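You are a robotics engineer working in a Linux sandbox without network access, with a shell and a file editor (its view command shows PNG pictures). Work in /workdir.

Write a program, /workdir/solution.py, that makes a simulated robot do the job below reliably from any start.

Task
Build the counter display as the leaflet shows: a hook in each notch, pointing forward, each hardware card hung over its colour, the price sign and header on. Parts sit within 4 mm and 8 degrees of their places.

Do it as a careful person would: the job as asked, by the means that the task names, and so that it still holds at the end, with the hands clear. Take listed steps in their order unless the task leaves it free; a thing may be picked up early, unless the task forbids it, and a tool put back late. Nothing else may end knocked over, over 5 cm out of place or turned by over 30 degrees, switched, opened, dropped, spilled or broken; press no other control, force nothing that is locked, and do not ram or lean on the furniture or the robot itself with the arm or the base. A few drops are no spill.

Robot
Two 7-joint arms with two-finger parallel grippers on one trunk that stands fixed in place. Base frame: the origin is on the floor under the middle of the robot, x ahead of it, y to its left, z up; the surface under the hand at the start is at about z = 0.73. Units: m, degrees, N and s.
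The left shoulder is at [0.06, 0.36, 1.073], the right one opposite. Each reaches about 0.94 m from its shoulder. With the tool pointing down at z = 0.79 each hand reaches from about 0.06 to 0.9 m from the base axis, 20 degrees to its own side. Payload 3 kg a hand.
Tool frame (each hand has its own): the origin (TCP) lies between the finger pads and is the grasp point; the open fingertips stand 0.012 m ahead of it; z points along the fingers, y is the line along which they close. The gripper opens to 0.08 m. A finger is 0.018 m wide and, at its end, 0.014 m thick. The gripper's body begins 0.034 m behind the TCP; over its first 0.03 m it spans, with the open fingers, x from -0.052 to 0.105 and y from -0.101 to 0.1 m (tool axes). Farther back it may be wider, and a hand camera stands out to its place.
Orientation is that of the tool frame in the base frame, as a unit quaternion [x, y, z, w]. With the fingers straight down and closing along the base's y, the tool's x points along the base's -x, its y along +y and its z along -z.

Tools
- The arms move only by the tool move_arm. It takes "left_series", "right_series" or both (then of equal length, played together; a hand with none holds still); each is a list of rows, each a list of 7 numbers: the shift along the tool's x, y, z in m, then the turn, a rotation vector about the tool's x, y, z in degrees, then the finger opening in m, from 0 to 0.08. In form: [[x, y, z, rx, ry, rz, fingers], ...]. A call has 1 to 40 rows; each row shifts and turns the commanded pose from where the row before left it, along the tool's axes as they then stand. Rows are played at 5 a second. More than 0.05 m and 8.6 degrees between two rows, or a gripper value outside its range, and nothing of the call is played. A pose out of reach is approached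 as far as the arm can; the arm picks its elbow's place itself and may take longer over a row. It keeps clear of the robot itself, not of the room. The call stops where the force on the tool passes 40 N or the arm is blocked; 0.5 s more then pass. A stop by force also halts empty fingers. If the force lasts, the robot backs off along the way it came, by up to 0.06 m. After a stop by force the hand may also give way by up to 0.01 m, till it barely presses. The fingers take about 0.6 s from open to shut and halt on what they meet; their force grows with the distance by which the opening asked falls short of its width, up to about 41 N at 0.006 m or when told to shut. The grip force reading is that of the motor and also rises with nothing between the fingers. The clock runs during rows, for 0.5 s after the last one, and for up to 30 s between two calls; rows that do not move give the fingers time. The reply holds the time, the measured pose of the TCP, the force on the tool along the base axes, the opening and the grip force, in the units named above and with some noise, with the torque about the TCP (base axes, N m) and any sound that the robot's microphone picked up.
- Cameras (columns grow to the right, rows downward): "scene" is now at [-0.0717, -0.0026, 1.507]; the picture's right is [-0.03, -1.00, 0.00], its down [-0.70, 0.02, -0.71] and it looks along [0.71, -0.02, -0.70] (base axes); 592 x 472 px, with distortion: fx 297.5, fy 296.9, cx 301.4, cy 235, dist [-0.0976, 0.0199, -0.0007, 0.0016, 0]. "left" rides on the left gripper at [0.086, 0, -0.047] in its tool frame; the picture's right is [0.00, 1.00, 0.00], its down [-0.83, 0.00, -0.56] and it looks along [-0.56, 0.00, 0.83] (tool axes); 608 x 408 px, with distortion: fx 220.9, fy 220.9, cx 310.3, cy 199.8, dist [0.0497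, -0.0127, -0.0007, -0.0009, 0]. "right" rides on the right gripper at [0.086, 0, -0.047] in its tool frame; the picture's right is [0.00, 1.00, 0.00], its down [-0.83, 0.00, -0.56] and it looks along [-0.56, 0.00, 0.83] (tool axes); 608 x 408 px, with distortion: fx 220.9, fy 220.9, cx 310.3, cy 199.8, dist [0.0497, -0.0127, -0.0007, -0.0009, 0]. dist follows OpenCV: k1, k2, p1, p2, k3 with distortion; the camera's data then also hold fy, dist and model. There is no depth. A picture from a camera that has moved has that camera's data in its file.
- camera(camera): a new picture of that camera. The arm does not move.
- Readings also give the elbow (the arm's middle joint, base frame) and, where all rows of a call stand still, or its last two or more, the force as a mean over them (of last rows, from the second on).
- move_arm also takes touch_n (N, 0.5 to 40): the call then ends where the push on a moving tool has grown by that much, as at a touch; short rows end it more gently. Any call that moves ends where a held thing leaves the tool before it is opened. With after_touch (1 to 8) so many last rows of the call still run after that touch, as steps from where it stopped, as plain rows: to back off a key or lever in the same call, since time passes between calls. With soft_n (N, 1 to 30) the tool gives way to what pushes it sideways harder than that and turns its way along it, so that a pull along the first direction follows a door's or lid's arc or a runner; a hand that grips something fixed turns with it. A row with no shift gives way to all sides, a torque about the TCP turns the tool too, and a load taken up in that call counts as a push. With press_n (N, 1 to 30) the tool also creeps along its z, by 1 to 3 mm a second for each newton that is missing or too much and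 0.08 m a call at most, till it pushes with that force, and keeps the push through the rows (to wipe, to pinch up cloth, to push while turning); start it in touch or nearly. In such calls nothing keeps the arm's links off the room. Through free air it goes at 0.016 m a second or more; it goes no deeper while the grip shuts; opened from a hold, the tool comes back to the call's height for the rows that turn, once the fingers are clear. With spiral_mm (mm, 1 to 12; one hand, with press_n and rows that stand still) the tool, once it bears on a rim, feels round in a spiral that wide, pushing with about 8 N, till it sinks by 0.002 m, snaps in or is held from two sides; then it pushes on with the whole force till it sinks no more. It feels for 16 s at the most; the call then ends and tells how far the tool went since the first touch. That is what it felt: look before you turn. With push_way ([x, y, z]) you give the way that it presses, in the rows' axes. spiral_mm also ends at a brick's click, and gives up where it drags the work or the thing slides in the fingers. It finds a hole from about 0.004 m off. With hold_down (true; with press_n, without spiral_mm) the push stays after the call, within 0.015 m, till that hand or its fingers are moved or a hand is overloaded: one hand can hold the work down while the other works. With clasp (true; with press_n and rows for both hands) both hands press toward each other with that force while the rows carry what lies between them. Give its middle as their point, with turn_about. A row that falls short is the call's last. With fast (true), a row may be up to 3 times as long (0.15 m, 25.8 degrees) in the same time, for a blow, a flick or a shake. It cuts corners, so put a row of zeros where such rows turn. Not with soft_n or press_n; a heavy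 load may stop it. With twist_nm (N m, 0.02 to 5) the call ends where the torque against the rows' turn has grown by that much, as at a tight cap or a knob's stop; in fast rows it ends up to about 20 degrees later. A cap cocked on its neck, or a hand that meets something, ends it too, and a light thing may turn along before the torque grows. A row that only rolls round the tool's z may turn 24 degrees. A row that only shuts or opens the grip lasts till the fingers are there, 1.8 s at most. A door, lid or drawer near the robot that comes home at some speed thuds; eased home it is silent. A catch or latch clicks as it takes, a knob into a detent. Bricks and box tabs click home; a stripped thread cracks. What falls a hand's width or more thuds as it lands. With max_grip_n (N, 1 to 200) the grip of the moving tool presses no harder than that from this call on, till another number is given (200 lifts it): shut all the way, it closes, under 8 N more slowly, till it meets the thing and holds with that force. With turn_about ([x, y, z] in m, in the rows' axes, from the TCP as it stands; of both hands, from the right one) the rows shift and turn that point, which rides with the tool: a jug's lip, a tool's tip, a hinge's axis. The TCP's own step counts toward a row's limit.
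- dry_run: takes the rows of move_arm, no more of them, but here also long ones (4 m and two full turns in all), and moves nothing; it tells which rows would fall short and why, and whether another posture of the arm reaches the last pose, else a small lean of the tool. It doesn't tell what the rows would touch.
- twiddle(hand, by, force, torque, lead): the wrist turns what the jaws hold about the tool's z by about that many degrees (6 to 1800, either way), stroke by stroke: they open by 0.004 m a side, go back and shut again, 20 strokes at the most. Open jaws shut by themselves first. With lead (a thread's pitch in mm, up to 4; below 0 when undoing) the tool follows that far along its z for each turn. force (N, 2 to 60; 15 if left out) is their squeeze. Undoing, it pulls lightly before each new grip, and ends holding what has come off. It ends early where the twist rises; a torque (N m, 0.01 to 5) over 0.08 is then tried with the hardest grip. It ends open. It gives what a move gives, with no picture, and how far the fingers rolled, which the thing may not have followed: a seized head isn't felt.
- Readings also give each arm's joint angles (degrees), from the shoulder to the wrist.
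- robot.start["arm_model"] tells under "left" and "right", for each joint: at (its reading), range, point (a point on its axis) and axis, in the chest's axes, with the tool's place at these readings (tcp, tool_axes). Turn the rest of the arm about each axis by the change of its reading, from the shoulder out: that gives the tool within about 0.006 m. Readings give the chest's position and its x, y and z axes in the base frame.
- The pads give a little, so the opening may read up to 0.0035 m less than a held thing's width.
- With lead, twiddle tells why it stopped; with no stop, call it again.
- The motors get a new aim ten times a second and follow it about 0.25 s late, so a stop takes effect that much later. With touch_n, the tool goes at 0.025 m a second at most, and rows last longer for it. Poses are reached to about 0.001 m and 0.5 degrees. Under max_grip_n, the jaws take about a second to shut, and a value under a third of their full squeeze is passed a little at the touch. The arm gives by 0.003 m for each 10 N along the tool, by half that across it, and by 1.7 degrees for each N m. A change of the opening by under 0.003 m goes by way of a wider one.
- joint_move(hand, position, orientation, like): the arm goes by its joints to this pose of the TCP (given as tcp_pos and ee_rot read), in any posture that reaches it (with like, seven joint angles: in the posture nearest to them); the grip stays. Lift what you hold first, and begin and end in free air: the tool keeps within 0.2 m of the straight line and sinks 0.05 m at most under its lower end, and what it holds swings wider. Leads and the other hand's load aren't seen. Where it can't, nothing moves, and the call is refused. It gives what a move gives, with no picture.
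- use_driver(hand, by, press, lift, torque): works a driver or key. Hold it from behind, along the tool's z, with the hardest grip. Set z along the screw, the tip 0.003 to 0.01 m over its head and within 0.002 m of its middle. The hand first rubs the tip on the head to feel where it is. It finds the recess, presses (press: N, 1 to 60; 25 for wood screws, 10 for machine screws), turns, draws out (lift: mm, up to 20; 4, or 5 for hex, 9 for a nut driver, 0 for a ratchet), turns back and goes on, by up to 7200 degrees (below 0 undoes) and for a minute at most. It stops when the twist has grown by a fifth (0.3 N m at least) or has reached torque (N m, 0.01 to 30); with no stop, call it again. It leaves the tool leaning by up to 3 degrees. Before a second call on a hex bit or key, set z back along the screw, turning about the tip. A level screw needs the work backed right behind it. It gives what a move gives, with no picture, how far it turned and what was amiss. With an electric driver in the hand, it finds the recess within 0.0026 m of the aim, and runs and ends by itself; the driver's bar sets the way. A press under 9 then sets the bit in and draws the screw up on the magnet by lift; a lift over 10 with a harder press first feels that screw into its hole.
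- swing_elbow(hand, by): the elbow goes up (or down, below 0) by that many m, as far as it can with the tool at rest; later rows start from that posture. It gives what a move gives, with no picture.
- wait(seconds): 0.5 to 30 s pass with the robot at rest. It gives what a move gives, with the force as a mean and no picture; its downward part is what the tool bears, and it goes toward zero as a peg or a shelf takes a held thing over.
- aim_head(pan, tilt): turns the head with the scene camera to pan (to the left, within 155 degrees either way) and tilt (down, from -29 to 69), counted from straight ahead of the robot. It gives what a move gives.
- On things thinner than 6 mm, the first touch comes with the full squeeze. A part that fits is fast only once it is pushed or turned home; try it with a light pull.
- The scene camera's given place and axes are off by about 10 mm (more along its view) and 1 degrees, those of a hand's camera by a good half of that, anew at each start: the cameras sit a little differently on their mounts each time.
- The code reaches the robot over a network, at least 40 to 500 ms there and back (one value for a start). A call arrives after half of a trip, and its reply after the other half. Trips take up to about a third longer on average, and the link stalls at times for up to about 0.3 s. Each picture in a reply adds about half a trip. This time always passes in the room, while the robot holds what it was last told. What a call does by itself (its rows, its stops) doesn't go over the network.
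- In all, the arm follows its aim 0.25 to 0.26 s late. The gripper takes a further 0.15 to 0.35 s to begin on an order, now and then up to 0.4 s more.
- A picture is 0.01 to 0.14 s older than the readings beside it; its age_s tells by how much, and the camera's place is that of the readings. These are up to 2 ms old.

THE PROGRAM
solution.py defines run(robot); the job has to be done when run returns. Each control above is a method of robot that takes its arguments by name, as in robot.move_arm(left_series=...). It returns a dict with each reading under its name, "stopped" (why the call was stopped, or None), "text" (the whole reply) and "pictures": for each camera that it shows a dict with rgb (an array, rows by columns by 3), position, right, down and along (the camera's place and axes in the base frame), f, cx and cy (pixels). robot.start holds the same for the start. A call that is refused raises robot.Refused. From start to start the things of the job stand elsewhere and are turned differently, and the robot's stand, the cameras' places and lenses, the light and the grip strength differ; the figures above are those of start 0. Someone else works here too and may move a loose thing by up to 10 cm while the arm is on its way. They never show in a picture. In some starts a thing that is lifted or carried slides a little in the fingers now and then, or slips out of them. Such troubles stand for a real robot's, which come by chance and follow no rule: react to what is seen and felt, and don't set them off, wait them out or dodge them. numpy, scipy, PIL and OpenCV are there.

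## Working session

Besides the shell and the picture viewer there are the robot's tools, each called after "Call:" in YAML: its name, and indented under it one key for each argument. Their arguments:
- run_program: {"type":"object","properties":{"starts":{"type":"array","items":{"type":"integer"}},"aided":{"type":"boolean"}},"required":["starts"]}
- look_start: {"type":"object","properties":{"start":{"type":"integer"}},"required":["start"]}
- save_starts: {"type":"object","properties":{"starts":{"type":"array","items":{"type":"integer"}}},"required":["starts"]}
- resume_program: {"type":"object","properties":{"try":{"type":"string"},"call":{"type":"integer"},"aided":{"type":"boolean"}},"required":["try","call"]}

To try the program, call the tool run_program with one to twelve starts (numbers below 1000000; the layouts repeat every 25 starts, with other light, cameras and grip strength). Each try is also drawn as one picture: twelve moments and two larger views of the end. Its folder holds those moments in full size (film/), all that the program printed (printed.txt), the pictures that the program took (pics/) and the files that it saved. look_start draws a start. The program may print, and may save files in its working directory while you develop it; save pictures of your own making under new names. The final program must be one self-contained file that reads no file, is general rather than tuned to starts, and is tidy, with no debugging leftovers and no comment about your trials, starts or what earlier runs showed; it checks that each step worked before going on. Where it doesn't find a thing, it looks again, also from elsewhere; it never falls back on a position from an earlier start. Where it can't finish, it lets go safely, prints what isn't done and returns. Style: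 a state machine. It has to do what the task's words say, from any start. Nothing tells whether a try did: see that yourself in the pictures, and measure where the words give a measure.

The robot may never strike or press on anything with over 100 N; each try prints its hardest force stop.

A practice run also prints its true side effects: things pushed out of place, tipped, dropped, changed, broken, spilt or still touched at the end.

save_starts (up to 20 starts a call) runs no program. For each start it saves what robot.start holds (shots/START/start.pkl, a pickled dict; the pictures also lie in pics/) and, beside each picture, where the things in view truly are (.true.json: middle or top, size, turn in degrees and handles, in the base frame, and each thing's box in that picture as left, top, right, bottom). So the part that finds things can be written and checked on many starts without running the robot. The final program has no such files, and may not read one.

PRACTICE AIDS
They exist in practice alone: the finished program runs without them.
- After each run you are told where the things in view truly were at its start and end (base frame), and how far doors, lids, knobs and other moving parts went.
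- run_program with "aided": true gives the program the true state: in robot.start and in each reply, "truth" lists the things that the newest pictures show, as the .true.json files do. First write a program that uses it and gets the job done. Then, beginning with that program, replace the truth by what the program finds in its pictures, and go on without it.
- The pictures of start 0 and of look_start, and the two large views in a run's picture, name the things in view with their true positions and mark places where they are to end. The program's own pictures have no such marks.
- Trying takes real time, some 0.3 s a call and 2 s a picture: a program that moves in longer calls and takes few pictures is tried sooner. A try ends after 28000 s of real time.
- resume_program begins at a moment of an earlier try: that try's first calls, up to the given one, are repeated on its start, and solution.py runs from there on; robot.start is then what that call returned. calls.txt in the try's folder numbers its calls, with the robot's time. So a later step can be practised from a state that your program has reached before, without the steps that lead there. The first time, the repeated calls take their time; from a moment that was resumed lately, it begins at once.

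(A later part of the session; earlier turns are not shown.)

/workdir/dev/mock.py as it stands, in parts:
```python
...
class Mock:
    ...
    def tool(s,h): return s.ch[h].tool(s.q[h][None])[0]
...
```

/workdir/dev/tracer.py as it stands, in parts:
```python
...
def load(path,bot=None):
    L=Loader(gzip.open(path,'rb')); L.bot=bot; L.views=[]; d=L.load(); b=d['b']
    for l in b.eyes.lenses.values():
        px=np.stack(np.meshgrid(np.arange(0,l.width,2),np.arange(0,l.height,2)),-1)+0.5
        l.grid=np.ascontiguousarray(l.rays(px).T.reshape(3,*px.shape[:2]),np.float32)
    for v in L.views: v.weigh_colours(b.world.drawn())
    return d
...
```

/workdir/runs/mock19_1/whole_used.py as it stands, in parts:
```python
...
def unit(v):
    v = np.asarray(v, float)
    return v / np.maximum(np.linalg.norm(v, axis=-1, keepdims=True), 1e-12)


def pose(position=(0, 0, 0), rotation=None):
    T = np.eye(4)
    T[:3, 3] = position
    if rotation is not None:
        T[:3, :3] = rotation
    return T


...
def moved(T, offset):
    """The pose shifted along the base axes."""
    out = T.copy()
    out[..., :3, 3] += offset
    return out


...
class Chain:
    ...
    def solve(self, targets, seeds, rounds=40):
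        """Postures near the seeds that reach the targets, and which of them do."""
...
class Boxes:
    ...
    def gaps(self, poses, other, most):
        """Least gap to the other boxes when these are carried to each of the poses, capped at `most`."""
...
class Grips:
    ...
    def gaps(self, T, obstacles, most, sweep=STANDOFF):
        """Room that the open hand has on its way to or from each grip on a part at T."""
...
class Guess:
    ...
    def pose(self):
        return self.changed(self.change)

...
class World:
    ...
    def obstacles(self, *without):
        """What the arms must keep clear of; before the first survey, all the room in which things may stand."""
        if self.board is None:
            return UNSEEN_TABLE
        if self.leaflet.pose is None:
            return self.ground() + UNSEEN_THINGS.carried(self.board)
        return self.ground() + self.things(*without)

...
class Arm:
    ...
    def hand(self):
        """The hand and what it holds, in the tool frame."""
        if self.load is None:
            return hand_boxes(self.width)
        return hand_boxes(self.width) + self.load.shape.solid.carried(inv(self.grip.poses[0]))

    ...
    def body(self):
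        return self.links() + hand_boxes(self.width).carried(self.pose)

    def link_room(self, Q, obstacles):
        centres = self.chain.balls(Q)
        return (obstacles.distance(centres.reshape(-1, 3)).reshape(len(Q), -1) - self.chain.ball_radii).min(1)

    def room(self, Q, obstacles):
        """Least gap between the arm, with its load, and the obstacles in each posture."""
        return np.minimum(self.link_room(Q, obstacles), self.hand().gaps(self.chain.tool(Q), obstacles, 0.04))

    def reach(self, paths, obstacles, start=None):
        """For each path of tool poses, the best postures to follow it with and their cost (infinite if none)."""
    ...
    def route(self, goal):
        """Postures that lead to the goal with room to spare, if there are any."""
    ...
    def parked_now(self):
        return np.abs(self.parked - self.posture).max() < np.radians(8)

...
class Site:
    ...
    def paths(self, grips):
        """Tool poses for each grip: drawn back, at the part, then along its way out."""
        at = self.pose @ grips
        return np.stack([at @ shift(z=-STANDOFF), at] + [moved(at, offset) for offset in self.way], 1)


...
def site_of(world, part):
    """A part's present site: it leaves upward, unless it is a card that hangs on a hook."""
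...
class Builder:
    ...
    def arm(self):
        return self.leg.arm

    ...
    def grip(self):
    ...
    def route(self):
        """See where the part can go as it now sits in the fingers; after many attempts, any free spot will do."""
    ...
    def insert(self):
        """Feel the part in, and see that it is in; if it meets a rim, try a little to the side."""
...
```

```bash
cd /workdir && sed -n 255,282p src/f_z_find.py; grep -v "^    gauge\|^    hand\|^    follow\|^  \(approach\|carry\|watch\|verify\|set_down\)\|observer" runs/mock19_1/printed.txt | cut -c1-190 | head -150
```

```text
        best = self.improve(best, [T for _, T in fits[:4]], sights)
        best = self.improve(best, [self.lowered(self.straightened(T)) for T in (best.pose, *[T for _, T in fits[:2]])], sights)
        for hop in range(20):
            trust = self.trust(best) if self.supported(best.pose, 0.006) else -1
            if hop >= 3 and trust > 1.3 or hop >= 6 and trust < -0.5:
                break
            start = self.loosely(best.pose, 2 + hop % 3 * 1.5, 0.01)
            T = start.changed(start.spread * self.random.standard_normal(6))
            best = self.improve(best, [self.lowered(T) if hop % 2 else T], sights)
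        rivals = sorted((T for T in self.variants(best.pose) if self.supported(T, 0.008)), key=lambda T: -self.gain(T, sights)[0])
        return self.levelled(self.improve(best, rivals[:3], sights), sights)

    def levelled(self, guess, sights):
        """The fit with the part set straight on the ground, unless the edges speak against that."""
        T = self.straightened(guess.pose)
        depth = self.world.sunk(self.shape, T[None])[0]
        if gap(T, guess.pose)[1] > 12 or abs(depth) > 0.005:
            return guess
        level = Guess(self.shape, moved(T, Z * depth), spread_of((3, 3, 0.4), (0.1, 0.1, 5)))
        return level if self.polish(level, sights).edge_support > 0.95 * guess.edge_support else guess

    def search(self, seeds):
        """The most trustworthy fit that can be reached from any of the seeds, if there is one."""
        rough = []
        for T in seeds:
            sights = self.best_sights(T)
            if sights:
                T = self.spun(T, sights, 1)[0] if self.part.kind is HOOK else T
  survey #0 t=0
    search crossbar 14 views trust 1.2 g/a 4.2 a 17564 e 0.55/5927 d 0.4 [-22 -29  15] err [ 0.1  0.2 -1.6] (yaw 0 tilt 23)
  board [ 725.  -129.7  741.1] crossbar[-22 -30  16]; header[-125    0   33]; post[100 240  95]; post[100 320  96]; price sign[-100 -300   20]; red card[-124 -210    8]; yellow card[-133 -34
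LEG right post: crossbar[-22 -30  16] w14 right (tilt 23 az -179 cam +0.0) -> [-60. 250.  12.] (tilt 0 az -10 cam +0.0) real 36 cpu 37
    touch #73 short [ 0.   0.  13.8] F [0 0 0] [0 0 0]
LEG right post: post[100 240  95] w18 right (tilt 45 az 2 cam +0.7) -> right post (tilt 45 az -0 cam +0.7) real 46 cpu 45
    touch #99 short [ 0. -0.  3.] F [0 0 0] [0 0 0]
LEG left post: post[100 320  96] w18 left (tilt 45 az 0 cam +0.7) -> left post (tilt 45 az -0 cam +0.7) real 50 cpu 48
    touch #129 short [0.  0.  4.4] F [0 0 0] [0 0 0]
LEG price sign: price sign[-100 -300   20] w4 right (tilt 15 az 90 cam -0.3) -> price sign (tilt 15 az 91 cam -0.3) real 54 cpu 53
    touch #159 short [-0.   0.   4.4] F [0 0 0] [0 0 0]
LEG crossbar: crossbar[-60 250  10] w14 right (tilt 15 az 90 cam -0.3) -> crossbar (tilt 15 az 90 cam -0.3) real 58 cpu 57
    touch #190 short [ 0.   0.  41.2] F [0 0 0] [0 0 0]
    touch #196 short [ 0.   0.  42.6] F [0 0 0] [0 0 0]
    touch #202 short [ 0.   0.  42.7] F [0 0 0] [0 0 0]
    touch #208 short [ 0.1  0.  44.1] F [0 0 0] [0 0 0]
    touch #214 short [ 0.   0.  44.1] F [0 0 0] [0 0 0]
    touch #220 short [ 0.  -0.  42.6] F [0 0 0] [0 0 0]
    touch #226 short [ 0.   0.  44.1] F [0 0 0] [0 0 0]
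    touch #232 short [ 0.1  0.  44.1] F [0 0 0] [0 0 0]
    touch #238 short [ 0.1  0.  44.1] F [0 0 0] [0 0 0]
    touch #244 short [ 0.   0.  44.1] F [0 0 0] [0 0 0]
    touch #250 short [ 0.1  0.  42.7] F [0 0 0] [0 0 0]
    touch #256 short [ 0.   0.  44.1] F [0 0 0] [0 0 0]
insert: the crossbar does not go into its place
  recover #257 t=340
  RE-ROUTE crossbar: crossbar[ 82   4 265] w14 right (tilt 15 az 92 cam -0.3) -> [-60. 250.  12.] (tilt 15 az 93 cam -0.3) real 74 cpu 72
    touch #266 short [ 0.  0. 15.] F [0 0 0] [0 0 0]
LEG crossbar: crossbar[-60 250  11] w14 right (tilt 15 az 90 cam +0.3) -> crossbar (tilt 15 az 89 cam +0.3) real 75 cpu 73
    touch #291 short [ 0.   0.  42.6] F [0 0 0] [0 0 0]
    touch #297 short [ 0.   0.  42.6] F [0 0 0] [0 0 0]
    touch #302 short [ 0.2 -0.1 42.6] F [0 0 0] [0 0 0]
    touch #308 short [ 0.1  0.  42.7] F [0 0 0] [0 0 0]
    touch #313 short [ 0.1 -0.  42.7] F [0 0 0] [0 0 0]
    touch #318 short [ 0.1 -0.1 42.7] F [0 0 0] [0 0 0]
    touch #324 short [ 0.   0.  42.7] F [0 0 0] [0 0 0]
    touch #330 short [ 0.1  0.  42.7] F [0 0 0] [0 0 0]
    touch #335 short [ 0.1 -0.1 42.7] F [0 0 0] [0 0 0]
    touch #341 short [ 0.   0.  42.7] F [0 0 0] [0 0 0]
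    touch #346 short [ 0.  -0.1 42.7] F [0 0 0] [0 0 0]
    touch #351 short [ 0.1 -0.1 42.6] F [0 0 0] [0 0 0]
insert: the crossbar does not go into its place
  recover #352 t=436
  RE-ROUTE crossbar: crossbar[ 80   5 265] w14 right (tilt 15 az 92 cam +0.3) -> [-45. 250.  12.] (tilt 15 az 92 cam +0.3) real 89 cpu 87
   MOCK: slide crossbar [ 1.8  0.   1.5  0.  -3.7  0. ]
    touch #363 short [ 0.   0.  16.3] F [0 0 0] [0 0 0]
LEG crossbar: crossbar[-45 253  12] w24 left (tilt 45 az -90 cam +0.7) -> crossbar (tilt 45 az -90 cam +0.7) real 91 cpu 89
    touch #389 short [ 0.  -0.  42.6] F [0 0 0] [0 0 0]
    touch #395 short [ 0.  -0.  42.6] F [0 0 0] [0 0 0]
    touch #401 short [ 0.  -0.  42.7] F [0 0 0] [0 0 0]
    touch #407 short [ 0.1 -0.  42.7] F [0 0 0] [0 0 0]
    touch #413 short [ 0.  -0.  42.7] F [0 0 0] [0 0 0]
    touch #418 short [-0.1 -0.  42.6] F [0 0 0] [0 0 0]
    touch #424 short [ 0.  -0.  42.7] F [0 0 0] [0 0 0]
    touch #430 short [ 0.1 -0.  42.7] F [0 0 0] [0 0 0]
    touch #436 short [ 0.  -0.  42.7] F [0 0 0] [0 0 0]
    touch #442 short [ 0.  -0.  42.7] F [0 0 0] [0 0 0]
    touch #448 short [ 0.1 -0.  42.7] F [0 0 0] [0 0 0]
    touch #454 short [ 0.  -0.  42.7] F [0 0 0] [0 0 0]
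insert: the crossbar does not go into its place
  recover #455 t=539
  RE-ROUTE crossbar: crossbar[ 83   6 265] w24 left (tilt 45 az -91 cam +0.7) -> [-30. 250.  15.] (tilt 45 az -91 cam +0.7) real 105 cpu 103
   MOCK: slide crossbar [-3.   0.  -2.   0.   1.4  0. ]
    touch #467 short [ 0.  -0.  12.5] F [0 0 0] [0 0 0]
LEG crossbar: crossbar[-30 250  12] w24 left (tilt 30 az -90 cam -0.5) -> crossbar (tilt 30 az -91 cam -0.5) real 107 cpu 105
    touch #490 short [ 0.  -0.  42.6] F [0 0 0] [0 0 0]
    touch #496 short [ 0.  -0.  42.6] F [0 0 0] [0 0 0]
    touch #502 short [ 0.1 -0.  42.7] F [0 0 0] [0 0 0]
    touch #507 short [ 0.1  0.  42.6] F [0 0 0] [0 0 0]
    touch #512 short [-0.1 -0.  42.7] F [0 0 0] [0 0 0]
    touch #517 short [ 0.  -0.2 41.2] F [0 0 0] [0 0 0]
    touch #522 short [-0.  -0.1 42.6] F [0 0 0] [0 0 0]
    touch #528 short [-0.  -0.  44.1] F [0 0 0] [0 0 0]
    touch #534 short [ 0.1 -0.1 42.7] F [0 0 0] [0 0 0]
    touch #539 short [ 0.   0.  41.2] F [0 0 0] [0 0 0]
    touch #545 short [ 0.  -0.  41.2] F [0 0 0] [0 0 0]
    touch #551 short [ 0.1 -0.  42.7] F [0 0 0] [0 0 0]
insert: the crossbar does not go into its place
  recover #552 t=634
  RE-ROUTE crossbar: crossbar[ 87   5 266] w24 left (tilt 30 az -91 cam -0.5) -> [-30. 250.  15.] (tilt 30 az -91 cam -0.5) real 122 cpu 119
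    touch #560 short [ 0.  -0.  13.8] F [0 0 0] [0 0 0]
LEG crossbar: crossbar[-30 249  12] w14 right (tilt 15 az -90 cam +0.3) -> crossbar (tilt 15 az -90 cam +0.3) real 122 cpu 119
approach: the right arm finds no free way
  recover #564 t=657
LEG crossbar: crossbar[-30 249  12] w14 right (tilt 15 az -90 cam +0.3) -> crossbar (tilt 15 az -90 cam +0.3) real 124 cpu 120
approach: the right arm finds no free way
  recover #564 t=657
LEG crossbar: crossbar[-30 249  12] w14 right (tilt 15 az -90 cam +0.3) -> crossbar (tilt 15 az -90 cam +0.3) real 125 cpu 122
approach: the right arm finds no free way
  recover #564 t=657
LEG crossbar: crossbar[-30 249  12] w14 right (tilt 15 az -90 cam +0.3) -> crossbar (tilt 15 az -90 cam +0.3) real 126 cpu 123
approach: the right arm finds no free way
  recover #564 t=657
LEG crossbar: crossbar[-30 249  12] w14 right (tilt 15 az -90 cam +0.3) -> crossbar (tilt 15 az -90 cam +0.3) real 127 cpu 124
approach: the right arm finds no free way
  recover #564 t=657
LEG crossbar: crossbar[-30 249  12] w14 right (tilt 15 az -90 cam +0.3) -> crossbar (tilt 15 az -90 cam +0.3) real 128 cpu 125
approach: the right arm finds no free way
  recover #564 t=657
LEG crossbar: crossbar[-30 249  12] w14 right (tilt 15 az -90 cam +0.3) -> crossbar (tilt 15 az -90 cam +0.3) real 129 cpu 126
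approach: the right arm finds no free way
  recover #564 t=657
LEG crossbar: crossbar[-30 249  12] w14 right (tilt 15 az -90 cam +0.3) -> crossbar (tilt 15 az -90 cam +0.3) real 130 cpu 127
approach: the right arm finds no free way
  recover #564 t=657
LEG crossbar: crossbar[-30 249  12] w14 right (tilt 15 az -90 cam +0.3) -> crossbar (tilt 15 az -90 cam +0.3) real 131 cpu 128
approach: the right arm finds no free way
  recover #564 t=657
LEG crossbar: crossbar[-30 249  12] w14 right (tilt 15 az -90 cam +0.3) -> crossbar (tilt 15 az -90 cam +0.3) real 132 cpu 129
approach: the right arm finds no free way
  recover #564 t=657
LEG crossbar: crossbar[-30 249  12] w14 right (tilt 15 az -90 cam +0.3) -> crossbar (tilt 15 az -90 cam +0.3) real 133 cpu 130
approach: the right arm finds no free way
  recover #564 t=657
LEG crossbar: crossbar[-30 249  12] w14 right (tilt 15 az -90 cam +0.3) -> crossbar (tilt 15 az -90 cam +0.3) real 134 cpu 131
approach: the right arm finds no free way
  recover #564 t=657
LEG crossbar: crossbar[-30 249  12] w14 right (tilt 15 az -90 cam +0.3) -> crossbar (tilt 15 az -90 cam +0.3) real 135 cpu 132
approach: the right arm finds no free way
  recover #564 t=657
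LEG crossbar: crossbar[-30 249  12] w14 right (tilt 15 az -90 cam +0.3) -> crossbar (tilt 15 az -90 cam +0.3) real 137 cpu 133
approach: the right arm finds no free way
  recover #564 t=657
LEG crossbar: crossbar[-30 249  12] w14 right (tilt 15 az -90 cam +0.3) -> crossbar (tilt 15 az -90 cam +0.3) real 138 cpu 134
approach: the right arm finds no free way
  recover #564 t=657
LEG crossbar: crossbar[-30 249  12] w14 right (tilt 15 az -90 cam +0.3) -> crossbar (tilt 15 az -90 cam +0.3) real 139 cpu 135
approach: the right arm finds no free way
  recover #564 t=657
LEG crossbar: crossbar[-30 249  12] w14 right (tilt 15 az -90 cam +0.3) -> crossbar (tilt 15 az -90 cam +0.3) real 140 cpu 136
approach: the right arm finds no free way
  recover #564 t=657
LEG crossbar: crossbar[-30 249  12] w14 right (tilt 15 az -90 cam +0.3) -> crossbar (tilt 15 az -90 cam +0.3) real 141 cpu 137
approach: the right arm finds no free way
  recover #564 t=657
LEG crossbar: crossbar[-30 249  12] w14 right (tilt 15 az -90 cam +0.3) -> crossbar (tilt 15 az -90 cam +0.3) real 142 cpu 138
approach: the right arm finds no free way
  recover #564 t=657
LEG crossbar: crossbar[-30 249  12] w14 right (tilt 15 az -90 cam +0.3) -> crossbar (tilt 15 az -90 cam +0.3) real 143 cpu 140
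approach: the right arm finds no free way
  recover #564 t=657
LEG header: header[-125    0   33] w6 right (tilt 30 az 89 cam +0.5) -> header (tilt 30 az 90 cam +0.5) real 144 cpu 141
   MOCK: fell header 15.6
    search header 4 views trust 2.6 g/a 4.2 a 14509 e 0.78/2717 d 0.4 [157   6  33] err [-0.4 -0.1  1. ] (yaw 0 tilt 0)
the header sits badly and is taken again
LEG right post: header[157   6  32] w6~~ right (tilt 26 az 46 cam +0.2) -> [-150.   25.   33.] (tilt 15 az 90 cam +0.3) real 154 cpu 150
carry: the right arm finds no free way
  recover #608 t=716
   MOCK: slip header
   MOCK: fell header 317.4
```

```bash
cd /workdir && ls runs/mock19_1 | grep -E "state05[56]|state060" ; cat > dev/t_route.py <<'E'
import sys; sys.path.insert(0,'/workdir/dev')
from tracer import *
import tracer
d=load(sys.argv[1]); b=d['b']; arm=b.arm; part=b.part; grip=b.leg.grip
print(d['state'],arm.side,np.degrees(arm.posture),arm.pose[:3,3]*1000,'other',np.degrees(arm.other.posture),arm.other.pose[:3,3]*1000,arm.other.parked_now())
if d['state']=='approach':
    postures,costs=arm.reach(site_of(b.world,part).paths(grip.takes),b.world.obstacles(part)); goal=postures[0,0]
else: goal=b.leg.postures[-1]
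print('goal',np.degrees(goal),arm.chain.tool(goal[None])[0][:3,3]*1000)
E=np.array([arm.posture,goal])
print('room world',arm.room(E,b.world.obstacles(arm.load))*1000,'other',arm.room(E,arm.other.body())*1000)
print(arm.route(goal))
E
cd dev && python t_route.py ../runs/mock19_1/state0564_approach.pk; ls ../runs/mock19_1/*carry* | tail -3; grep -v "^    gauge\|^    hand\|^    follow\|^  \(approach\|carry\|watch\|verify\|set_down\)\|observer\|touch" ../runs/mock10_0/printed.txt | cut -c1-190 | tail -100
```

```text
state0550_insert.pk
state0552_recover.pk
state0554_carry.pk
state0554_route.pk
state0558_set_down.pk
state0560_release.pk
state0562_verify.pk
state0563_approach.pk
state0563_choose.pk
state0564_approach.pk
state0564_choose.pk
state0564_recover.pk
state0569_grip.pk
state0603_grip.pk
state0606_lift.pk
state0608_carry.pk
state0608_recover.pk
state0608_route.pk
state0609_carry.pk
state0609_route.pk
approach right [-18.7 -28.7   0.3 150.1   0.1  58.6 -18.6] [ 419.8 -480.  1053.1] other [-18.7 -28.7   0.2 150.1   0.1  58.6 -18.6] [ 420.1  480.  1053.1] True
goal [ 18.9  22.4  -3.9 123.7  54.3  38.4  60.3] [ 599.8 -167.7  861.1]
room world [40.  38.5] other [40. 40.]
[[ 0.3  0.4 -0.1  2.2  0.9  0.7  1.1]]
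../runs/mock19_1/state0874_carry.pk
../runs/mock19_1/state0891_carry.pk
../runs/mock19_1/state0927_carry.pk
LEG left post: hook[ 57  34 176] w21 left (tilt 30 az -90 cam +0.5) -> [-30. 250.  12.] (tilt 30 az 60 cam +0.5) real 363 cpu 354
LEG left post: yellow card[ 57  35 132] w31 left (tilt 76 az -1 cam +1.0) -> [-15. 350.   7.] (tilt 15 az -0 cam -0.3) real 365 cpu 357
LEG left post: hook[ 57 -33 176] w21 right (tilt 16 az 84 cam +0.3) -> [-60.   0.  12.] (tilt 15 az 30 cam +0.3) real 368 cpu 360
LEG left post: blue card[ 57 -32 133] w31 left (tilt 77 az -0 cam +1.0) -> [-135.  350.    7.] (tilt 15 az -90 cam -0.3) real 371 cpu 363
LEG left post: hook[  56 -101  176] w21 right (tilt 2 az 59 cam -0.0) -> [-105.    0.   12.] (tilt 0 az -24 cam -0.0) real 375 cpu 366
LEG left post: green card[  57 -100  132] w46 left (tilt 77 az -1 cam +1.0) -> [-135.  225.    7.] (tilt 15 az -90 cam -0.3) real 378 cpu 369
NO ERRAND for left post
  survey #2052 t=2846
    search post 14 views trust 1.4 g/a 3.6 a 10130 e 0.59/1806 d 0.6 [ 85 151 111] err [-0.6  0.3  0.2] (yaw 0 tilt 0)
  board [724.3 -30.3 741.3] crossbar[ 88   2 176]; header[-150   -1   34]; post[  85 -149  110]; post[ 85 151 111]; price sign[23  0 35]; red card[ -75 -175    8]; yellow card[-16 350   6]; 
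LEG crossbar: crossbar[ 88   2 176] w24 right (tilt 60 az 90 cam +0.9) -> crossbar (tilt 60 az 90 cam +0.9) real 389 cpu 380
insert: the crossbar does not go into its place
  recover #2169 t=2968
route: there is nowhere to bring the crossbar
  recover #2173 t=2975
  search #2174 t=2978
   MOCK: HIT in joint move -0.0025971642895076972
search: the right arm was stopped on its way: None
  recover #2178 t=2990
  search #2178 t=2990
  survey #2178 t=2990
    search crossbar 14 views trust 2.1 g/a 2.6 a 66306 e 0.79/5592 d 0.4 [ 85  -1 217] err [ 0.1  0.1 -0.5] (yaw 0 tilt 1)
  board [724.3 -30.3 741.3] crossbar[ 85  -1 217]; header[-150    0   34]; post[  86 -150  110]; post[ 85 150 111]; price sign[23  0 36]; red card[ -75 -175    8]; yellow card[-16 350   6]; 
LEG crossbar: crossbar[ 85  -1 217] w24 left (tilt 60 az -90 cam +0.9) -> crossbar (tilt 60 az -90 cam +0.9) real 415 cpu 406
LEG hook over green: hook[-105   -1   12] w21 right (tilt 0 az -64 cam -0.0) -> hook over green (tilt 1 az -2 cam +0.0) real 424 cpu 414
LEG hook over blue: hook[-75 175  12] w16 right (tilt 15 az 92 cam -0.3) -> hook over blue (tilt 15 az -1 cam -0.3) real 431 cpu 421
LEG hook over yellow: hook[-30 249  12] w21 left (tilt 30 az 60 cam +0.5) -> hook over yellow (tilt 30 az -90 cam +0.5) real 436 cpu 426
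LEG hook over red: hook[-60   0  12] w21~~ left (tilt 15 az 19 cam +0.3) -> [-15. 250.  12.] (tilt 15 az -120 cam +0.3) real 441 cpu 431
approach: the left arm finds no free way
  recover #2338 t=3206
LEG hook over red: hook[-60   1  12] w21~~ left (tilt 15 az 19 cam +0.3) -> [-60. 175.  12.] (tilt 15 az 180 cam +0.3) real 444 cpu 434
approach: the left arm finds no free way
  recover #2349 t=3230
LEG hook over red: hook[-60   1  12] w21~~ left (tilt 15 az 19 cam +0.3) -> [-30. 225.  12.] (tilt 15 az 150 cam +0.3) real 447 cpu 437
approach: the left arm finds no free way
  recover #2359 t=3250
LEG hook over red: hook[-60   1  12] w21~~ left (tilt 15 az 19 cam +0.3) -> [-45. 175.  12.] (tilt 15 az 180 cam +0.3) real 450 cpu 440
approach: the left arm finds no free way
  recover #2368 t=3268
LEG hook over red: hook[-60   1  12] w21~~ left (tilt 15 az 19 cam +0.3) -> [-30. 225.  12.] (tilt 15 az 150 cam +0.3) real 453 cpu 443
approach: the left arm finds no free way
  recover #2377 t=3286
LEG hook over red: hook[-60   1  12] w21~~ left (tilt 15 az 19 cam +0.3) -> [-60. 175.  12.] (tilt 15 az 180 cam +0.3) real 456 cpu 446
approach: the left arm finds no free way
  recover #2385 t=3300
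LEG hook over red: hook[-60   1  12] w21~~ left (tilt 15 az 19 cam +0.3) -> [-30. 225.  12.] (tilt 15 az 150 cam +0.3) real 459 cpu 449
approach: the left arm finds no free way
  recover #2395 t=3321
LEG hook over red: hook[-60   1  12] w21~~ left (tilt 15 az 19 cam +0.3) -> [-45. 175.  12.] (tilt 15 az 180 cam +0.3) real 462 cpu 452
approach: the left arm finds no free way
  recover #2404 t=3339
LEG hook over red: hook[-60   1  12] w21~~ left (tilt 15 az 19 cam +0.3) -> [-30. 225.  12.] (tilt 15 az 150 cam +0.3) real 465 cpu 455
approach: the left arm finds no free way
  recover #2413 t=3356
LEG hook over red: hook[-60   1  12] w21~~ left (tilt 15 az 19 cam +0.3) -> [-60. 175.  12.] (tilt 15 az 180 cam +0.3) real 468 cpu 458
approach: the left arm finds no free way
  recover #2421 t=3371
LEG hook over red: hook[-60   1  12] w21~~ left (tilt 15 az 19 cam +0.3) -> [-30. 225.  12.] (tilt 15 az 150 cam +0.3) real 471 cpu 461
approach: the left arm finds no free way
  recover #2431 t=3392
LEG hook over red: hook[-60   1  12] w21~~ left (tilt 15 az 19 cam +0.3) -> [-45. 175.  12.] (tilt 15 az 180 cam +0.3) real 474 cpu 464
approach: the left arm finds no free way
  recover #2440 t=3410
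LEG hook over red: hook[-60   1  12] w21~~ left (tilt 15 az 19 cam +0.3) -> [-30. 225.  12.] (tilt 15 az 150 cam +0.3) real 477 cpu 467
approach: the left arm finds no free way
  recover #2449 t=3427
LEG hook over red: hook[-60   1  12] w21~~ left (tilt 15 az 19 cam +0.3) -> [-60. 175.  12.] (tilt 15 az 180 cam +0.3) real 480 cpu 470
approach: the left arm finds no free way
  recover #2457 t=3442
LEG hook over red: hook[-60   1  12] w21~~ left (tilt 15 az 19 cam +0.3) -> [-30. 225.  12.] (tilt 15 az 150 cam +0.3) real 483 cpu 473
approach: the left arm finds no free way
  recover #2467 t=3463
LEG hook over red: hook[-60   1  12] w21~~ left (tilt 15 az 19 cam +0.3) -> [-45. 175.  12.] (tilt 15 az 180 cam +0.3) real 486 cpu 476
approach: the left arm finds no free way
  recover #2476 t=3480
LEG hook over red: hook[-60   1  12] w21~~ left (tilt 15 az 19 cam +0.3) -> [-30. 225.  12.] (tilt 15 az 150 cam +0.3) real 490 cpu 479
approach: the left arm finds no free way
  recover #2485 t=3498
LEG hook over red: hook[-60   1  12] w21~~ left (tilt 15 az 19 cam +0.3) -> [-60. 175.  12.] (tilt 15 az 180 cam +0.3) real 493 cpu 482
approach: the left arm finds no free way
  recover #2493 t=3513
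LEG hook over red: hook[-60   1  12] w21~~ left (tilt 15 az 19 cam +0.3) -> [-30. 225.  12.] (tilt 15 az 150 cam +0.3) real 496 cpu 485
approach: the left arm finds no free way
  recover #2503 t=3533
    search price sign 5 views trust 3.2 g/a 3.8 a 8767 e 0.88/1107 d 0.5 [23  0 36] err [-0.2  0.1 -0.9] (yaw 0 tilt 0)
LEG hook over red: hook[-60   1  12] w21~~ left (tilt 15 az 19 cam +0.3) -> [-60. 175.  12.] (tilt 15 az 180 cam +0.3) real 500 cpu 490
approach: the left arm finds no free way
  recover #2518 t=3563
LEG hook over red: hook[-60   1  12] w21~~ left (tilt 15 az 19 cam +0.3) -> [-45. 175.  12.] (tilt 15 az 180 cam +0.3) real 503 cpu 493
approach: the left arm finds no free way
  recover #2526 t=3578
LEG yellow card: yellow card[-16 350   6] w46 left (tilt 15 az -0 cam -0.3) -> yellow card (tilt 74 az -0 cam +1.0) real 505 cpu 495
LEG blue card: blue card[-135  350    7] w31 left (tilt 15 az -90 cam -0.3) -> blue card (tilt 75 az -0 cam +1.0) real 509 cpu 499
LEG green card: green card[-135  226    8] w31 left (tilt 15 az -90 cam -0.3) -> green card (tilt 74 az 1 cam +1.0) real 513 cpu 503
LEG header: header[-150    0   33] w6 right (tilt 45 az 90 cam -0.7) -> header (tilt 45 az 90 cam -0.7) real 517 cpu 507
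  inspect #2653 t=3772
  finish #2667 t=3799
Not done: hook over red, red card
end t=3805 real 526 cpu 516 mem 400 calls 2669 pics 934 troubles 34
TRUE: ['hook over red', 'red card']
```

```bash
cd /workdir/dev && ls ../runs/mock10_0 | grep -E "state23[3-4]"; python t_route.py ../runs/mock19_1/state0608_carry.pk;  grep -n "LEG left post" ../runs/mock10_0/printed.txt | head -5; grep -n -B12 -A3 "no free way" ../runs/mock19_1/printed.txt | head -40 | cut -c1-200
```

```text
state2332_release.pk
state2334_verify.pk
state2336_approach.pk
state2336_choose.pk
state2338_recover.pk
state2349_approach.pk
state2349_choose.pk
state2349_recover.pk
carry right [ 25.   68.2 -15.8  51.3  38.4  42.1  75.4] [875.5 -91.5 849. ] other [-18.7 -28.7   0.2 150.1   0.1  58.6 -18.6] [ 420.1  480.  1053.1] True
goal [ 38.9  26.7 -10.4 121.3  37.7  29.9  87.4] [575.  -70.7 839.1]
room world [10.6 40. ] other [40. 40.]
None
39:LEG left post: post[ 99 320  95] w18 left (tilt 45 az -0 cam +0.7) -> left post (tilt 45 az -0 cam +0.7) real 44 cpu 43
670:LEG left post: header[ 86  -1 218] w6 right (tilt 45 az 90 cam -0.7) -> [-150.    0.   33.] (tilt 45 az 90 cam -0.7) real 217 cpu 214
681:LEG left post: hook[ 57 102 175] w21 left (tilt 15 az -92 cam -0.3) -> [-75. 175.  12.] (tilt 15 az -0 cam -0.3) real 221 cpu 217
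692:LEG left post: red card[ 56 102 132] w31 right (tilt 75 az -1 cam +1.0) -> [ -75. -175.    7.] (tilt 15 az 90 cam -0.3) real 224 cpu 220
703:LEG left post: hook[ 57 -34 176] w21 right (tilt 16 az 93 cam +0.3) -> [-105.    0.   12.] (tilt 15 az 180 cam +0.3) real 227 cpu 224
294-    touch #551 short [ 0.1 -0.  42.7] F [0 0 0] [0 0 0]
295-insert: the crossbar does not go into its place
296-  recover #552 t=634
297-  RE-ROUTE crossbar: crossbar[ 87   5 266] w24 left (tilt 30 az -91 cam -0.5) -> [-30. 250.  15.] (tilt 30 az -91 cam -0.5) real 122 cpu 119
298-  carry #554 t=637
299-    hand #558 1v trust 1.4 g/a 1.9 a 5414 e 0.88/166 d 2.0 slid [-0.7  0.1  0.4  0.2 -0.3 -0. ] err [ 0.1 -0.5  0.9] (yaw 0 tilt 0)
300-  set_down #558 t=646
301-    touch #560 short [ 0.  -0.  13.8] F [0 0 0] [0 0 0]
302-  verify #562 t=654
303-    follow #563 crossbar 1v trust 1.6 g/a 4.2 a 3079 e 0.63/690 d 0.6 moved 2.3 0.1 err [ 0.1 -1.9 -0.3] (yaw 0 tilt 0)
304-LEG crossbar: crossbar[-30 249  12] w14 right (tilt 15 az -90 cam +0.3) -> crossbar (tilt 15 az -90 cam +0.3) real 122 cpu 119
305-  approach #563 t=654
306:approach: the right arm finds no free way
307-  recover #564 t=657
308-LEG crossbar: crossbar[-30 249  12] w14 right (tilt 15 az -90 cam +0.3) -> crossbar (tilt 15 az -90 cam +0.3) real 124 cpu 120
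309-  approach #564 t=657
310:approach: the right arm finds no free way
311-  recover #564 t=657
312-LEG crossbar: crossbar[-30 249  12] w14 right (tilt 15 az -90 cam +0.3) -> crossbar (tilt 15 az -90 cam +0.3) real 125 cpu 122
313-  approach #564 t=657
314:approach: the right arm finds no free way
315-  recover #564 t=657
316-LEG crossbar: crossbar[-30 249  12] w14 right (tilt 15 az -90 cam +0.3) -> crossbar (tilt 15 az -90 cam +0.3) real 126 cpu 123
317-  approach #564 t=657
318:approach: the right arm finds no free way
319-  recover #564 t=657
320-LEG crossbar: crossbar[-30 249  12] w14 right (tilt 15 az -90 cam +0.3) -> crossbar (tilt 15 az -90 cam +0.3) real 127 cpu 124
321-  approach #564 t=657
322:approach: the right arm finds no free way
323-  recover #564 t=657
324-LEG crossbar: crossbar[-30 249  12] w14 right (tilt 15 az -90 cam +0.3) -> crossbar (tilt 15 az -90 cam +0.3) real 128 cpu 125
325-  approach #564 t=657
326:approach: the right arm finds no free way
327-  recover #564 t=657
328-LEG crossbar: crossbar[-30 249  12] w14 right (tilt 15 az -90 cam +0.3) -> crossbar (tilt 15 az -90 cam +0.3) real 129 cpu 126
329-  approach #564 t=657
330:approach: the right arm finds no free way
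331-  recover #564 t=657
332-LEG crossbar: crossbar[-30 249  12] w14 right (tilt 15 az -90 cam +0.3) -> crossbar (tilt 15 az -90 cam +0.3) real 130 cpu 127
333-  approach #564 t=657
```

```bash
cd /workdir/dev && python t_route.py ../runs/mock19_1/state0563_approach.pk; python t_route.py ../runs/mock10_0/state2349_approach.pk; sed -n 640,672p ../runs/mock10_0/printed.txt | cut -c1-220
```

```text
approach right [-18.7 -28.7   0.3 150.1   0.1  58.6 -18.6] [ 419.8 -480.  1053.1] other [   3.3   38.9   -4.4  103.1   45.9   48.7 -124.5] [695.8 303.3 811.9] False
goal [ 38.5  69.7  -3.9  43.7  -8.5  75.9 -50.3] [695.2  67.7 814.9]
room world [40.  21.9] other [40. 40.]
None
approach left [ 19.4  32.5   1.  112.2  80.3  45.4  -8.3] [627.9  58.1 852.7] other [-18.7 -28.7   0.3 150.1   0.1  58.6 -18.6] [ 419.7 -480.1 1053. ] True
goal [  44.9   48.3  -10.2   87.6   -8.3   36.8 -115.8] [663.3 -60.  819.5]
room world [22.7 11.6] other [40. 40.]
None
    observer dist 230 elev 33 az -70 along-y 0.79
    hand #1120 2v trust 3.1 g/a 3.9 a 17864 e 0.79/780 d 0.3 slid [ 0.  -0.  -0.  -0.2 -0.  -0.1] err [-0.  -0.  -0.5] (yaw 0 tilt 1)
    gauge 2v seat [ 1.3 -0.6 -2.  -0.   0.1 -0.2] part-seat [-66.    0.3   9.9  -0.2   0.4  -0.1] d 0.3 err [ 0.  -0.  -0.6] (yaw 0 tilt 1)
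    hand #1123 2v trust 3.1 g/a 3.8 a 17525 e 0.78/773 d 0.3 slid [ 0.  -0.  -0.   0.1  0.   0.1] err [-0.  -0.  -0.5] (yaw 0 tilt 0)
    gauge 2v seat [ 1.4 -0.6 -2.2 -0.1 -0.  -0.4] part-seat [-47.   -0.1   9.5   0.1   0.1   0.1] d 0.3 err [ 0.   0.  -0.6] (yaw 0 tilt 0)
    hand #1127 2v trust 2.9 g/a 4.2 a 15455 e 0.76/739 d 0.3 slid [ 0.   0.  -0.1  0.3 -0.  -0. ] err [ 0.   0.  -0.5] (yaw 0 tilt 0)
    gauge 2v seat [ 1.3 -0.6 -2.1 -0.1  0.1 -0.4] part-seat [ 0.  -0.   1.4  0.1 -0.   0.4] d 0.3 err [ 0.  -0.  -0.6] (yaw 0 tilt 0)
  verify #1129 t=1363
    follow #1131 green card 2v trust 2.6 g/a 4.4 a 8627 e 0.70/887 d 0.3 moved 1.5 0.3 err [-0.2 -0.  -0.5] (yaw 0 tilt 0)
    gauge 2v seat [ 1.5 -0.5 -2.2  0.   0.1 -0.5] part-seat [-0.3 -0.1  1.5  0.1  0.1  0.8] d 0.3 err [-0.1 -0.  -0.6] (yaw 0 tilt 0)
LEG header: header[-119   29   33] w6 right (tilt 45 az 85 cam -0.7) -> header (tilt 45 az 90 cam -0.7) real 211 cpu 207
  approach #1131 t=1363
    follow #1138 header 1v trust 3.0 g/a 4.7 a 5722 e 0.87/323 d 0.6 moved 0.5 0.3 err [0.4 0.3 0.2] (yaw 0 tilt 0)
    follow #1140 header 2v trust 3.2 g/a 4.8 a 15863 e 0.89/623 d 0.5 moved 0.3 0.1 err [0.2 0.3 0.3] (yaw 0 tilt 0)
    hand #1145 1v trust 2.9 g/a 3.4 a 20647 e 0.95/293 d 1.6 slid [-0.1  0.1  0.3  0.1  0.4  0. ] err [ 0.2  0.4 -0.6] (yaw 0 tilt 0)
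  carry #1145 t=1388
    hand #1149 1v trust 1.4 g/a 1.9 a 20654 e 0.94/293 d 1.5 slid [-0.  -0.   0.3  0.   0.3  0. ] err [ 0.2  0.4 -1.5] (yaw 0 tilt 0)
  watch #1149 t=1397
    observer dist 237 elev 31 az 179 along-y 0.85
    hand #1152 2v trust 2.4 g/a 2.9 a 33449 e 0.79/1457 d 1.2 slid [-0.   0.  -0.4  0.  -0.5 -0. ] err [ 0.2  0.4 -0.1] (yaw 0 tilt 0)
    gauge 2v seat [ 1.  -0.5  0.4  0.   0.  -0.1] part-seat [ 0.3  0.2 46.6  0.3 -0.1 -0.2] d 0.6 err [0.3 0.3 0. ] (yaw 0 tilt 0)
    hand #1155 2v trust 2.3 g/a 2.8 a 31829 e 0.81/1392 d 1.0 slid [ 0.   0.1 -0.  -0.  -0.1 -0.1] err [0.1 0.3 0.2] (yaw 0 tilt 0)
    gauge 2v seat [ 0.8 -0.3  0.6  0.   0.  -0.1] part-seat [-0.  -0.2 26.   0.1 -0.1  0.1] d 0.7 err [0.1 0.3 0.2] (yaw 0 tilt 0)
    touch #1157 short [-0.  -0.   2.9] F [0 0 0] [0 0 0]
    hand #1159 2v trust 2.6 g/a 3.1 a 29897 e 0.81/1308 d 1.1 slid [-0.1 -0.   0.2 -0.   0.1  0. ] err [ 0.1  0.5 -0. ] (yaw 0 tilt 0)
    gauge 2v seat [ 0.5 -0.6  0.4  0.   0.   0.1] part-seat [ 0.5  0.4 -1.1 -0.1 -0.  -0.3] d 0.6 err [0.3 0.4 0.1] (yaw 0 tilt 0)
  verify #1161 t=1410
    follow #1163 header 2v trust 2.7 g/a 4.6 a 15873 e 0.80/1411 d 0.7 moved 1.3 0.1 err [-0.1  0.2  0.4] (yaw 0 tilt 0)
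    gauge 2v seat [-0.6 -1.5  0.5  0.   0.   0.5] part-seat [ 1.3  0.8 -1.5  0.  -0.  -0.5] d 0.5 err [-0.  -0.1  0.4] (yaw 0 tilt 0)
the header sits badly and is taken again
LEG left post: header[ 86  -1 218] w6 right (tilt 45 az 90 cam -0.7) -> [-150.    0.   33.] (tilt 45 az 90 cam -0.7) real 217 cpu 214
  approach #1163 t=1410
    follow #1166 header 1v trust 2.7 g/a 4.0 a 5635 e 0.83/318 d 0.9 moved 0.2 0.2 err [ 0.1 -0.   0.4] (yaw 0 tilt 0)
```

```bash
cd /workdir/dev && cat >> t_route.py <<'E'
obstacles=b.world.obstacles(arm.load)
for T,q in zip(arm.chain.tool(E),E):
    home = unit((arm.chain.shoulder - T[:3, 3]) * (1, 1, 0))
    for offset in (0.06 * Z, 0.12 * Z + 0.05 * home, 0.2 * Z + 0.12 * home, 0.03 * Z + 0.12 * home,-0.08 * T[:3, 2], 0.3 * Z + 0.2 * home):
        v,ok=arm.chain.solve(moved(T,offset)[None],[q]); Q=np.linspace(q,v[0],8)
        print(offset*1000,ok,'links',arm.link_room(Q,obstacles)*1000,'hand',arm.hand().gaps(arm.chain.tool(Q),obstacles,0.04)*1000)
E
python t_route.py ../runs/mock19_1/state0563_approach.pk; python t_route.py ../runs/mock10_0/state2349_approach.pk;python t_route.py ../runs/mock19_1/state0608_carry.pk
```

```text
approach right [-18.7 -28.7   0.3 150.1   0.1  58.6 -18.6] [ 419.8 -480.  1053.1] other [   3.3   38.9   -4.4  103.1   45.9   48.7 -124.5] [695.8 303.3 811.9] False
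goal [ 38.5  69.7  -3.9  43.7  -8.5  75.9 -50.3] [695.2  67.7 814.9]
room world [40.  21.9] other [40. 40.]
None
[ 0.  0. 60.] [ True] links [428.  435.9 444.  452.2 460.5 468.9 477.4 485.2] hand [40. 40. 40. 40. 40. 40. 40. 40.]
[-47.4  15.8 120. ] [ True] links [428.  445.8 463.8 482.  500.3 516.8 533.5 549.9] hand [40. 40. 40. 40. 40. 40. 40. 40.]
[-113.8   37.9  200. ] [ True] links [428.  459.5 491.5 521.4 550.5 579.9 610.3 639.9] hand [40. 40. 40. 40. 40. 40. 40. 40.]
[-113.8   37.9   30. ] [ True] links [428.  440.2 451.6 462.1 471.  478.8 485.8 491.9] hand [40. 40. 40. 40. 40. 40. 40. 40.]
[-0.  0. 80.] [ True] links [428.  438.5 449.2 460.1 471.2 482.2 489.4 496.9] hand [40. 40. 40. 40. 40. 40. 40. 40.]
[-189.7   63.2  300. ] [ True] links [428.  475.9 518.8 560.7 606.7 655.7 706.6 755. ] hand [40. 40. 40. 40. 40. 40. 40. 40.]
[ 0.  0. 60.] [ True] links [ 86.2  87.7  89.6  92.1  95.   98.4 102.2 106.4] hand [21.9 24.8 24.9 24.9 24.9 26.2 26.1 25.9]
[-41.5 -27.9 120. ] [ True] links [ 86.2  91.2  98.7 108.3 119.6 132.1 145.8 160.4] hand [21.9 22.8 21.  18.2 24.9 32.5 40.  40. ]
[-99.5 -67.  200. ] [ True] links [ 86.2  97.3 115.4 138.  163.9 191.9 221.1 251. ] hand [21.9 21.4 20.9 34.  40.  40.  40.  40. ]
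[-99.5 -67.   30. ] [ True] links [ 86.2  90.2  95.8 103.7 114.2 127.7 140.6 140. ] hand [21.9 19.9 20.2 31.9 25.1 22.4 22.5 23.1]
[ 0.1 20.6 77.3] [False] links [ 86.2  88.6  92.2  97.1 103.2 110.3 118.5 127.5] hand [21.9 26.1 28.  30.2 32.7 37.2 40.  40. ]
[-165.9 -111.7  300. ] [ True] links [ 86.2 107.5 143.  185.9 232.  278.9 325.2 369.5] hand [21.9 21.9 30.4 40.  40.  40.  40.  40. ]
approach left [ 19.4  32.5   1.  112.2  80.3  45.4  -8.3] [627.9  58.1 852.7] other [-18.7 -28.7   0.3 150.1   0.1  58.6 -18.6] [ 419.7 -480.1 1053. ] True
goal [  44.9   48.3  -10.2   87.6   -8.3   36.8 -115.8] [663.3 -60.  819.5]
room world [22.7 11.6] other [40. 40.]
None
[ 0.  0. 60.] [ True] links [114.7 122.3 130.  137.6 142.5 145.5 148.2 151.3] hand [22.7 28.1 33.5 38.9 40.  40.  40.  40. ]
[-44.2  23.5 120. ] [ True] links [114.7 131.4 148.1 164.7 177.9 191.3 205.6 220.5] hand [22.7 36.9 40.  40.  40.  40.  40.  40. ]
[-106.    56.3  200. ] [ True] links [114.7 146.9 175.6 201.6 230.3 260.3 290.7 319.7] hand [22.7 40.  40.  40.  40.  40.  40.  40. ]
[-106.    56.3   30. ] [ True] links [114.7 120.3 126.8 134.3 142.4 151.3 161.1 171.6] hand [22.7 29.5 27.3 29.2 33.4 40.  40.  40. ]
[-3.5 61.7 50.8] [ True] links [114.7 125.2 135.7 146.2 153.7 160.1 167.2 174.8] hand [22.7 34.3 40.  40.  40.  40.  40.  40. ]
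[-176.6   93.9  300. ] [ True] links [114.7 162.1 201.7 249.3 299.7 350.  398.4 439. ] hand [22.7 40.  40.  40.  40.  40.  40.  40. ]
[ 0.  0. 60.] [ True] links [ 78.7  82.5  86.8  91.4  96.4 101.8 107.5 113.5] hand [11.6 11.2 11.  10.9 11.5 13.7 18.9 27.2]
[-41.   28.6 120. ] [ True] links [ 78.7  91.4 105.4 120.5 136.3 152.5 169.1 185.8] hand [11.6  9.2  9.6 27.7 40.  40.  40.  40. ]
[-98.5  68.6 200. ] [ True] links [ 78.7 104.2 133.3 164.2 195.6 226.1 254.3 282. ] hand [11.6  8.7 40.  40.  40.  40.  40.  40. ]
[-98.5  68.6  30. ] [ True] links [ 78.7  91.5 105.2 119.9 131.1 135.5 140.6 146.6] hand [11.6  8.1 15.2 22.9 23.6 21.2 24.5 27.4]
[-19.5  -6.7  77.3] [ True] links [ 78.7  86.1  94.1 102.6 111.5 120.7 130.2 140. ] hand [11.6 10.9 10.5 11.3 15.3 26.6 37.9 40. ]
[-164.2  114.3  300. ] [ True] links [ 78.7 121.3 171.4 223.2 272.6 318.4 361.9 402.4] hand [11.6 28.6 40.  40.  40.  40.  40.  40. ]
carry right [ 25.   68.2 -15.8  51.3  38.4  42.1  75.4] [875.5 -91.5 849. ] other [-18.7 -28.7   0.2 150.1   0.1  58.6 -18.6] [ 420.1  480.  1053.1] True
goal [ 38.9  26.7 -10.4 121.3  37.7  29.9  87.4] [575.  -70.7 839.1]
room world [10.6 40. ] other [40. 40.]
None
[ 0.  0. 60.] [ True] links [38.4 41.1 44.4 48.3 52.5 57.2 62.4 68. ] hand [10.6 13.4 13.8 13.7 13.7 15.  18.3 23.5]
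[-47.5 -15.6 120. ] [ True] links [ 38.4  48.8  61.5  75.6  91.  107.  122.9 133.9] hand [10.6 14.2 14.7 19.6 14.   6.  -0.  -7.2]
[-114.   -37.5  200. ] [ True] links [ 38.4  60.   87.2 117.2 144.8 166.9 188.9 210.6] hand [10.6 13.3 18.2  7.  -7.2 -0.4 22.  36. ]
[-114.   -37.5   30. ] [ True] links [38.4 48.  60.2 63.5 63.8 67.5 75.3 87.2] hand [ 10.6  17.7  15.1   3.   -6.   -3.5 -18.7  -2.1]
[-25.  -25.2  71.7] [ True] links [38.4 43.3 49.4 56.4 64.  72.4 81.4 88.4] hand [10.6 16.9 19.7 22.6 22.7 19.8 15.1  9.9]
[-190.   -62.5  300. ] [ True] links [ 38.4  76.8 126.6 178.7 221.5 259.4 293.8 324.2] hand [10.6 18.5 14.4  5.7 40.  40.  40.  40. ]
[ 0.  0. 60.] [ True] links [197.5 206.2 214.9 219.2 221.6 224.4 227.6 231.1] hand [40. 40. 40. 40. 40. 40. 40. 40.]
[-43.6 -24.5 120. ] [ True] links [197.5 217.  233.5 245.1 254.3 264.3 274.9 285.8] hand [40. 40. 40. 40. 40. 40. 40. 40.]
[-104.6  -58.8  200. ] [ True] links [197.5 232.4 253.6 273.9 296.1 319.3 342.7 366. ] hand [40. 40. 40. 40. 40. 40. 40. 40.]
[-104.6  -58.8   30. ] [ True] links [197.5 203.6 209.2 214.9 220.9 227.  233.5 240.1] hand [40.  37.8 40.  40.  40.  40.  40.  40. ]
[ -0.1 -21.   77.2] [ True] links [197.5 209.  220.3 224.9 226.6 228.6 231.  233.9] hand [40. 40. 40. 40. 40. 40. 40. 40.]
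[-174.4  -97.9  300. ] [ True] links [197.5 240.7 275.2 312.4 352.8 394.2 435.1 474.4] hand [40. 40. 40. 40. 40. 40. 40. 40.]
```

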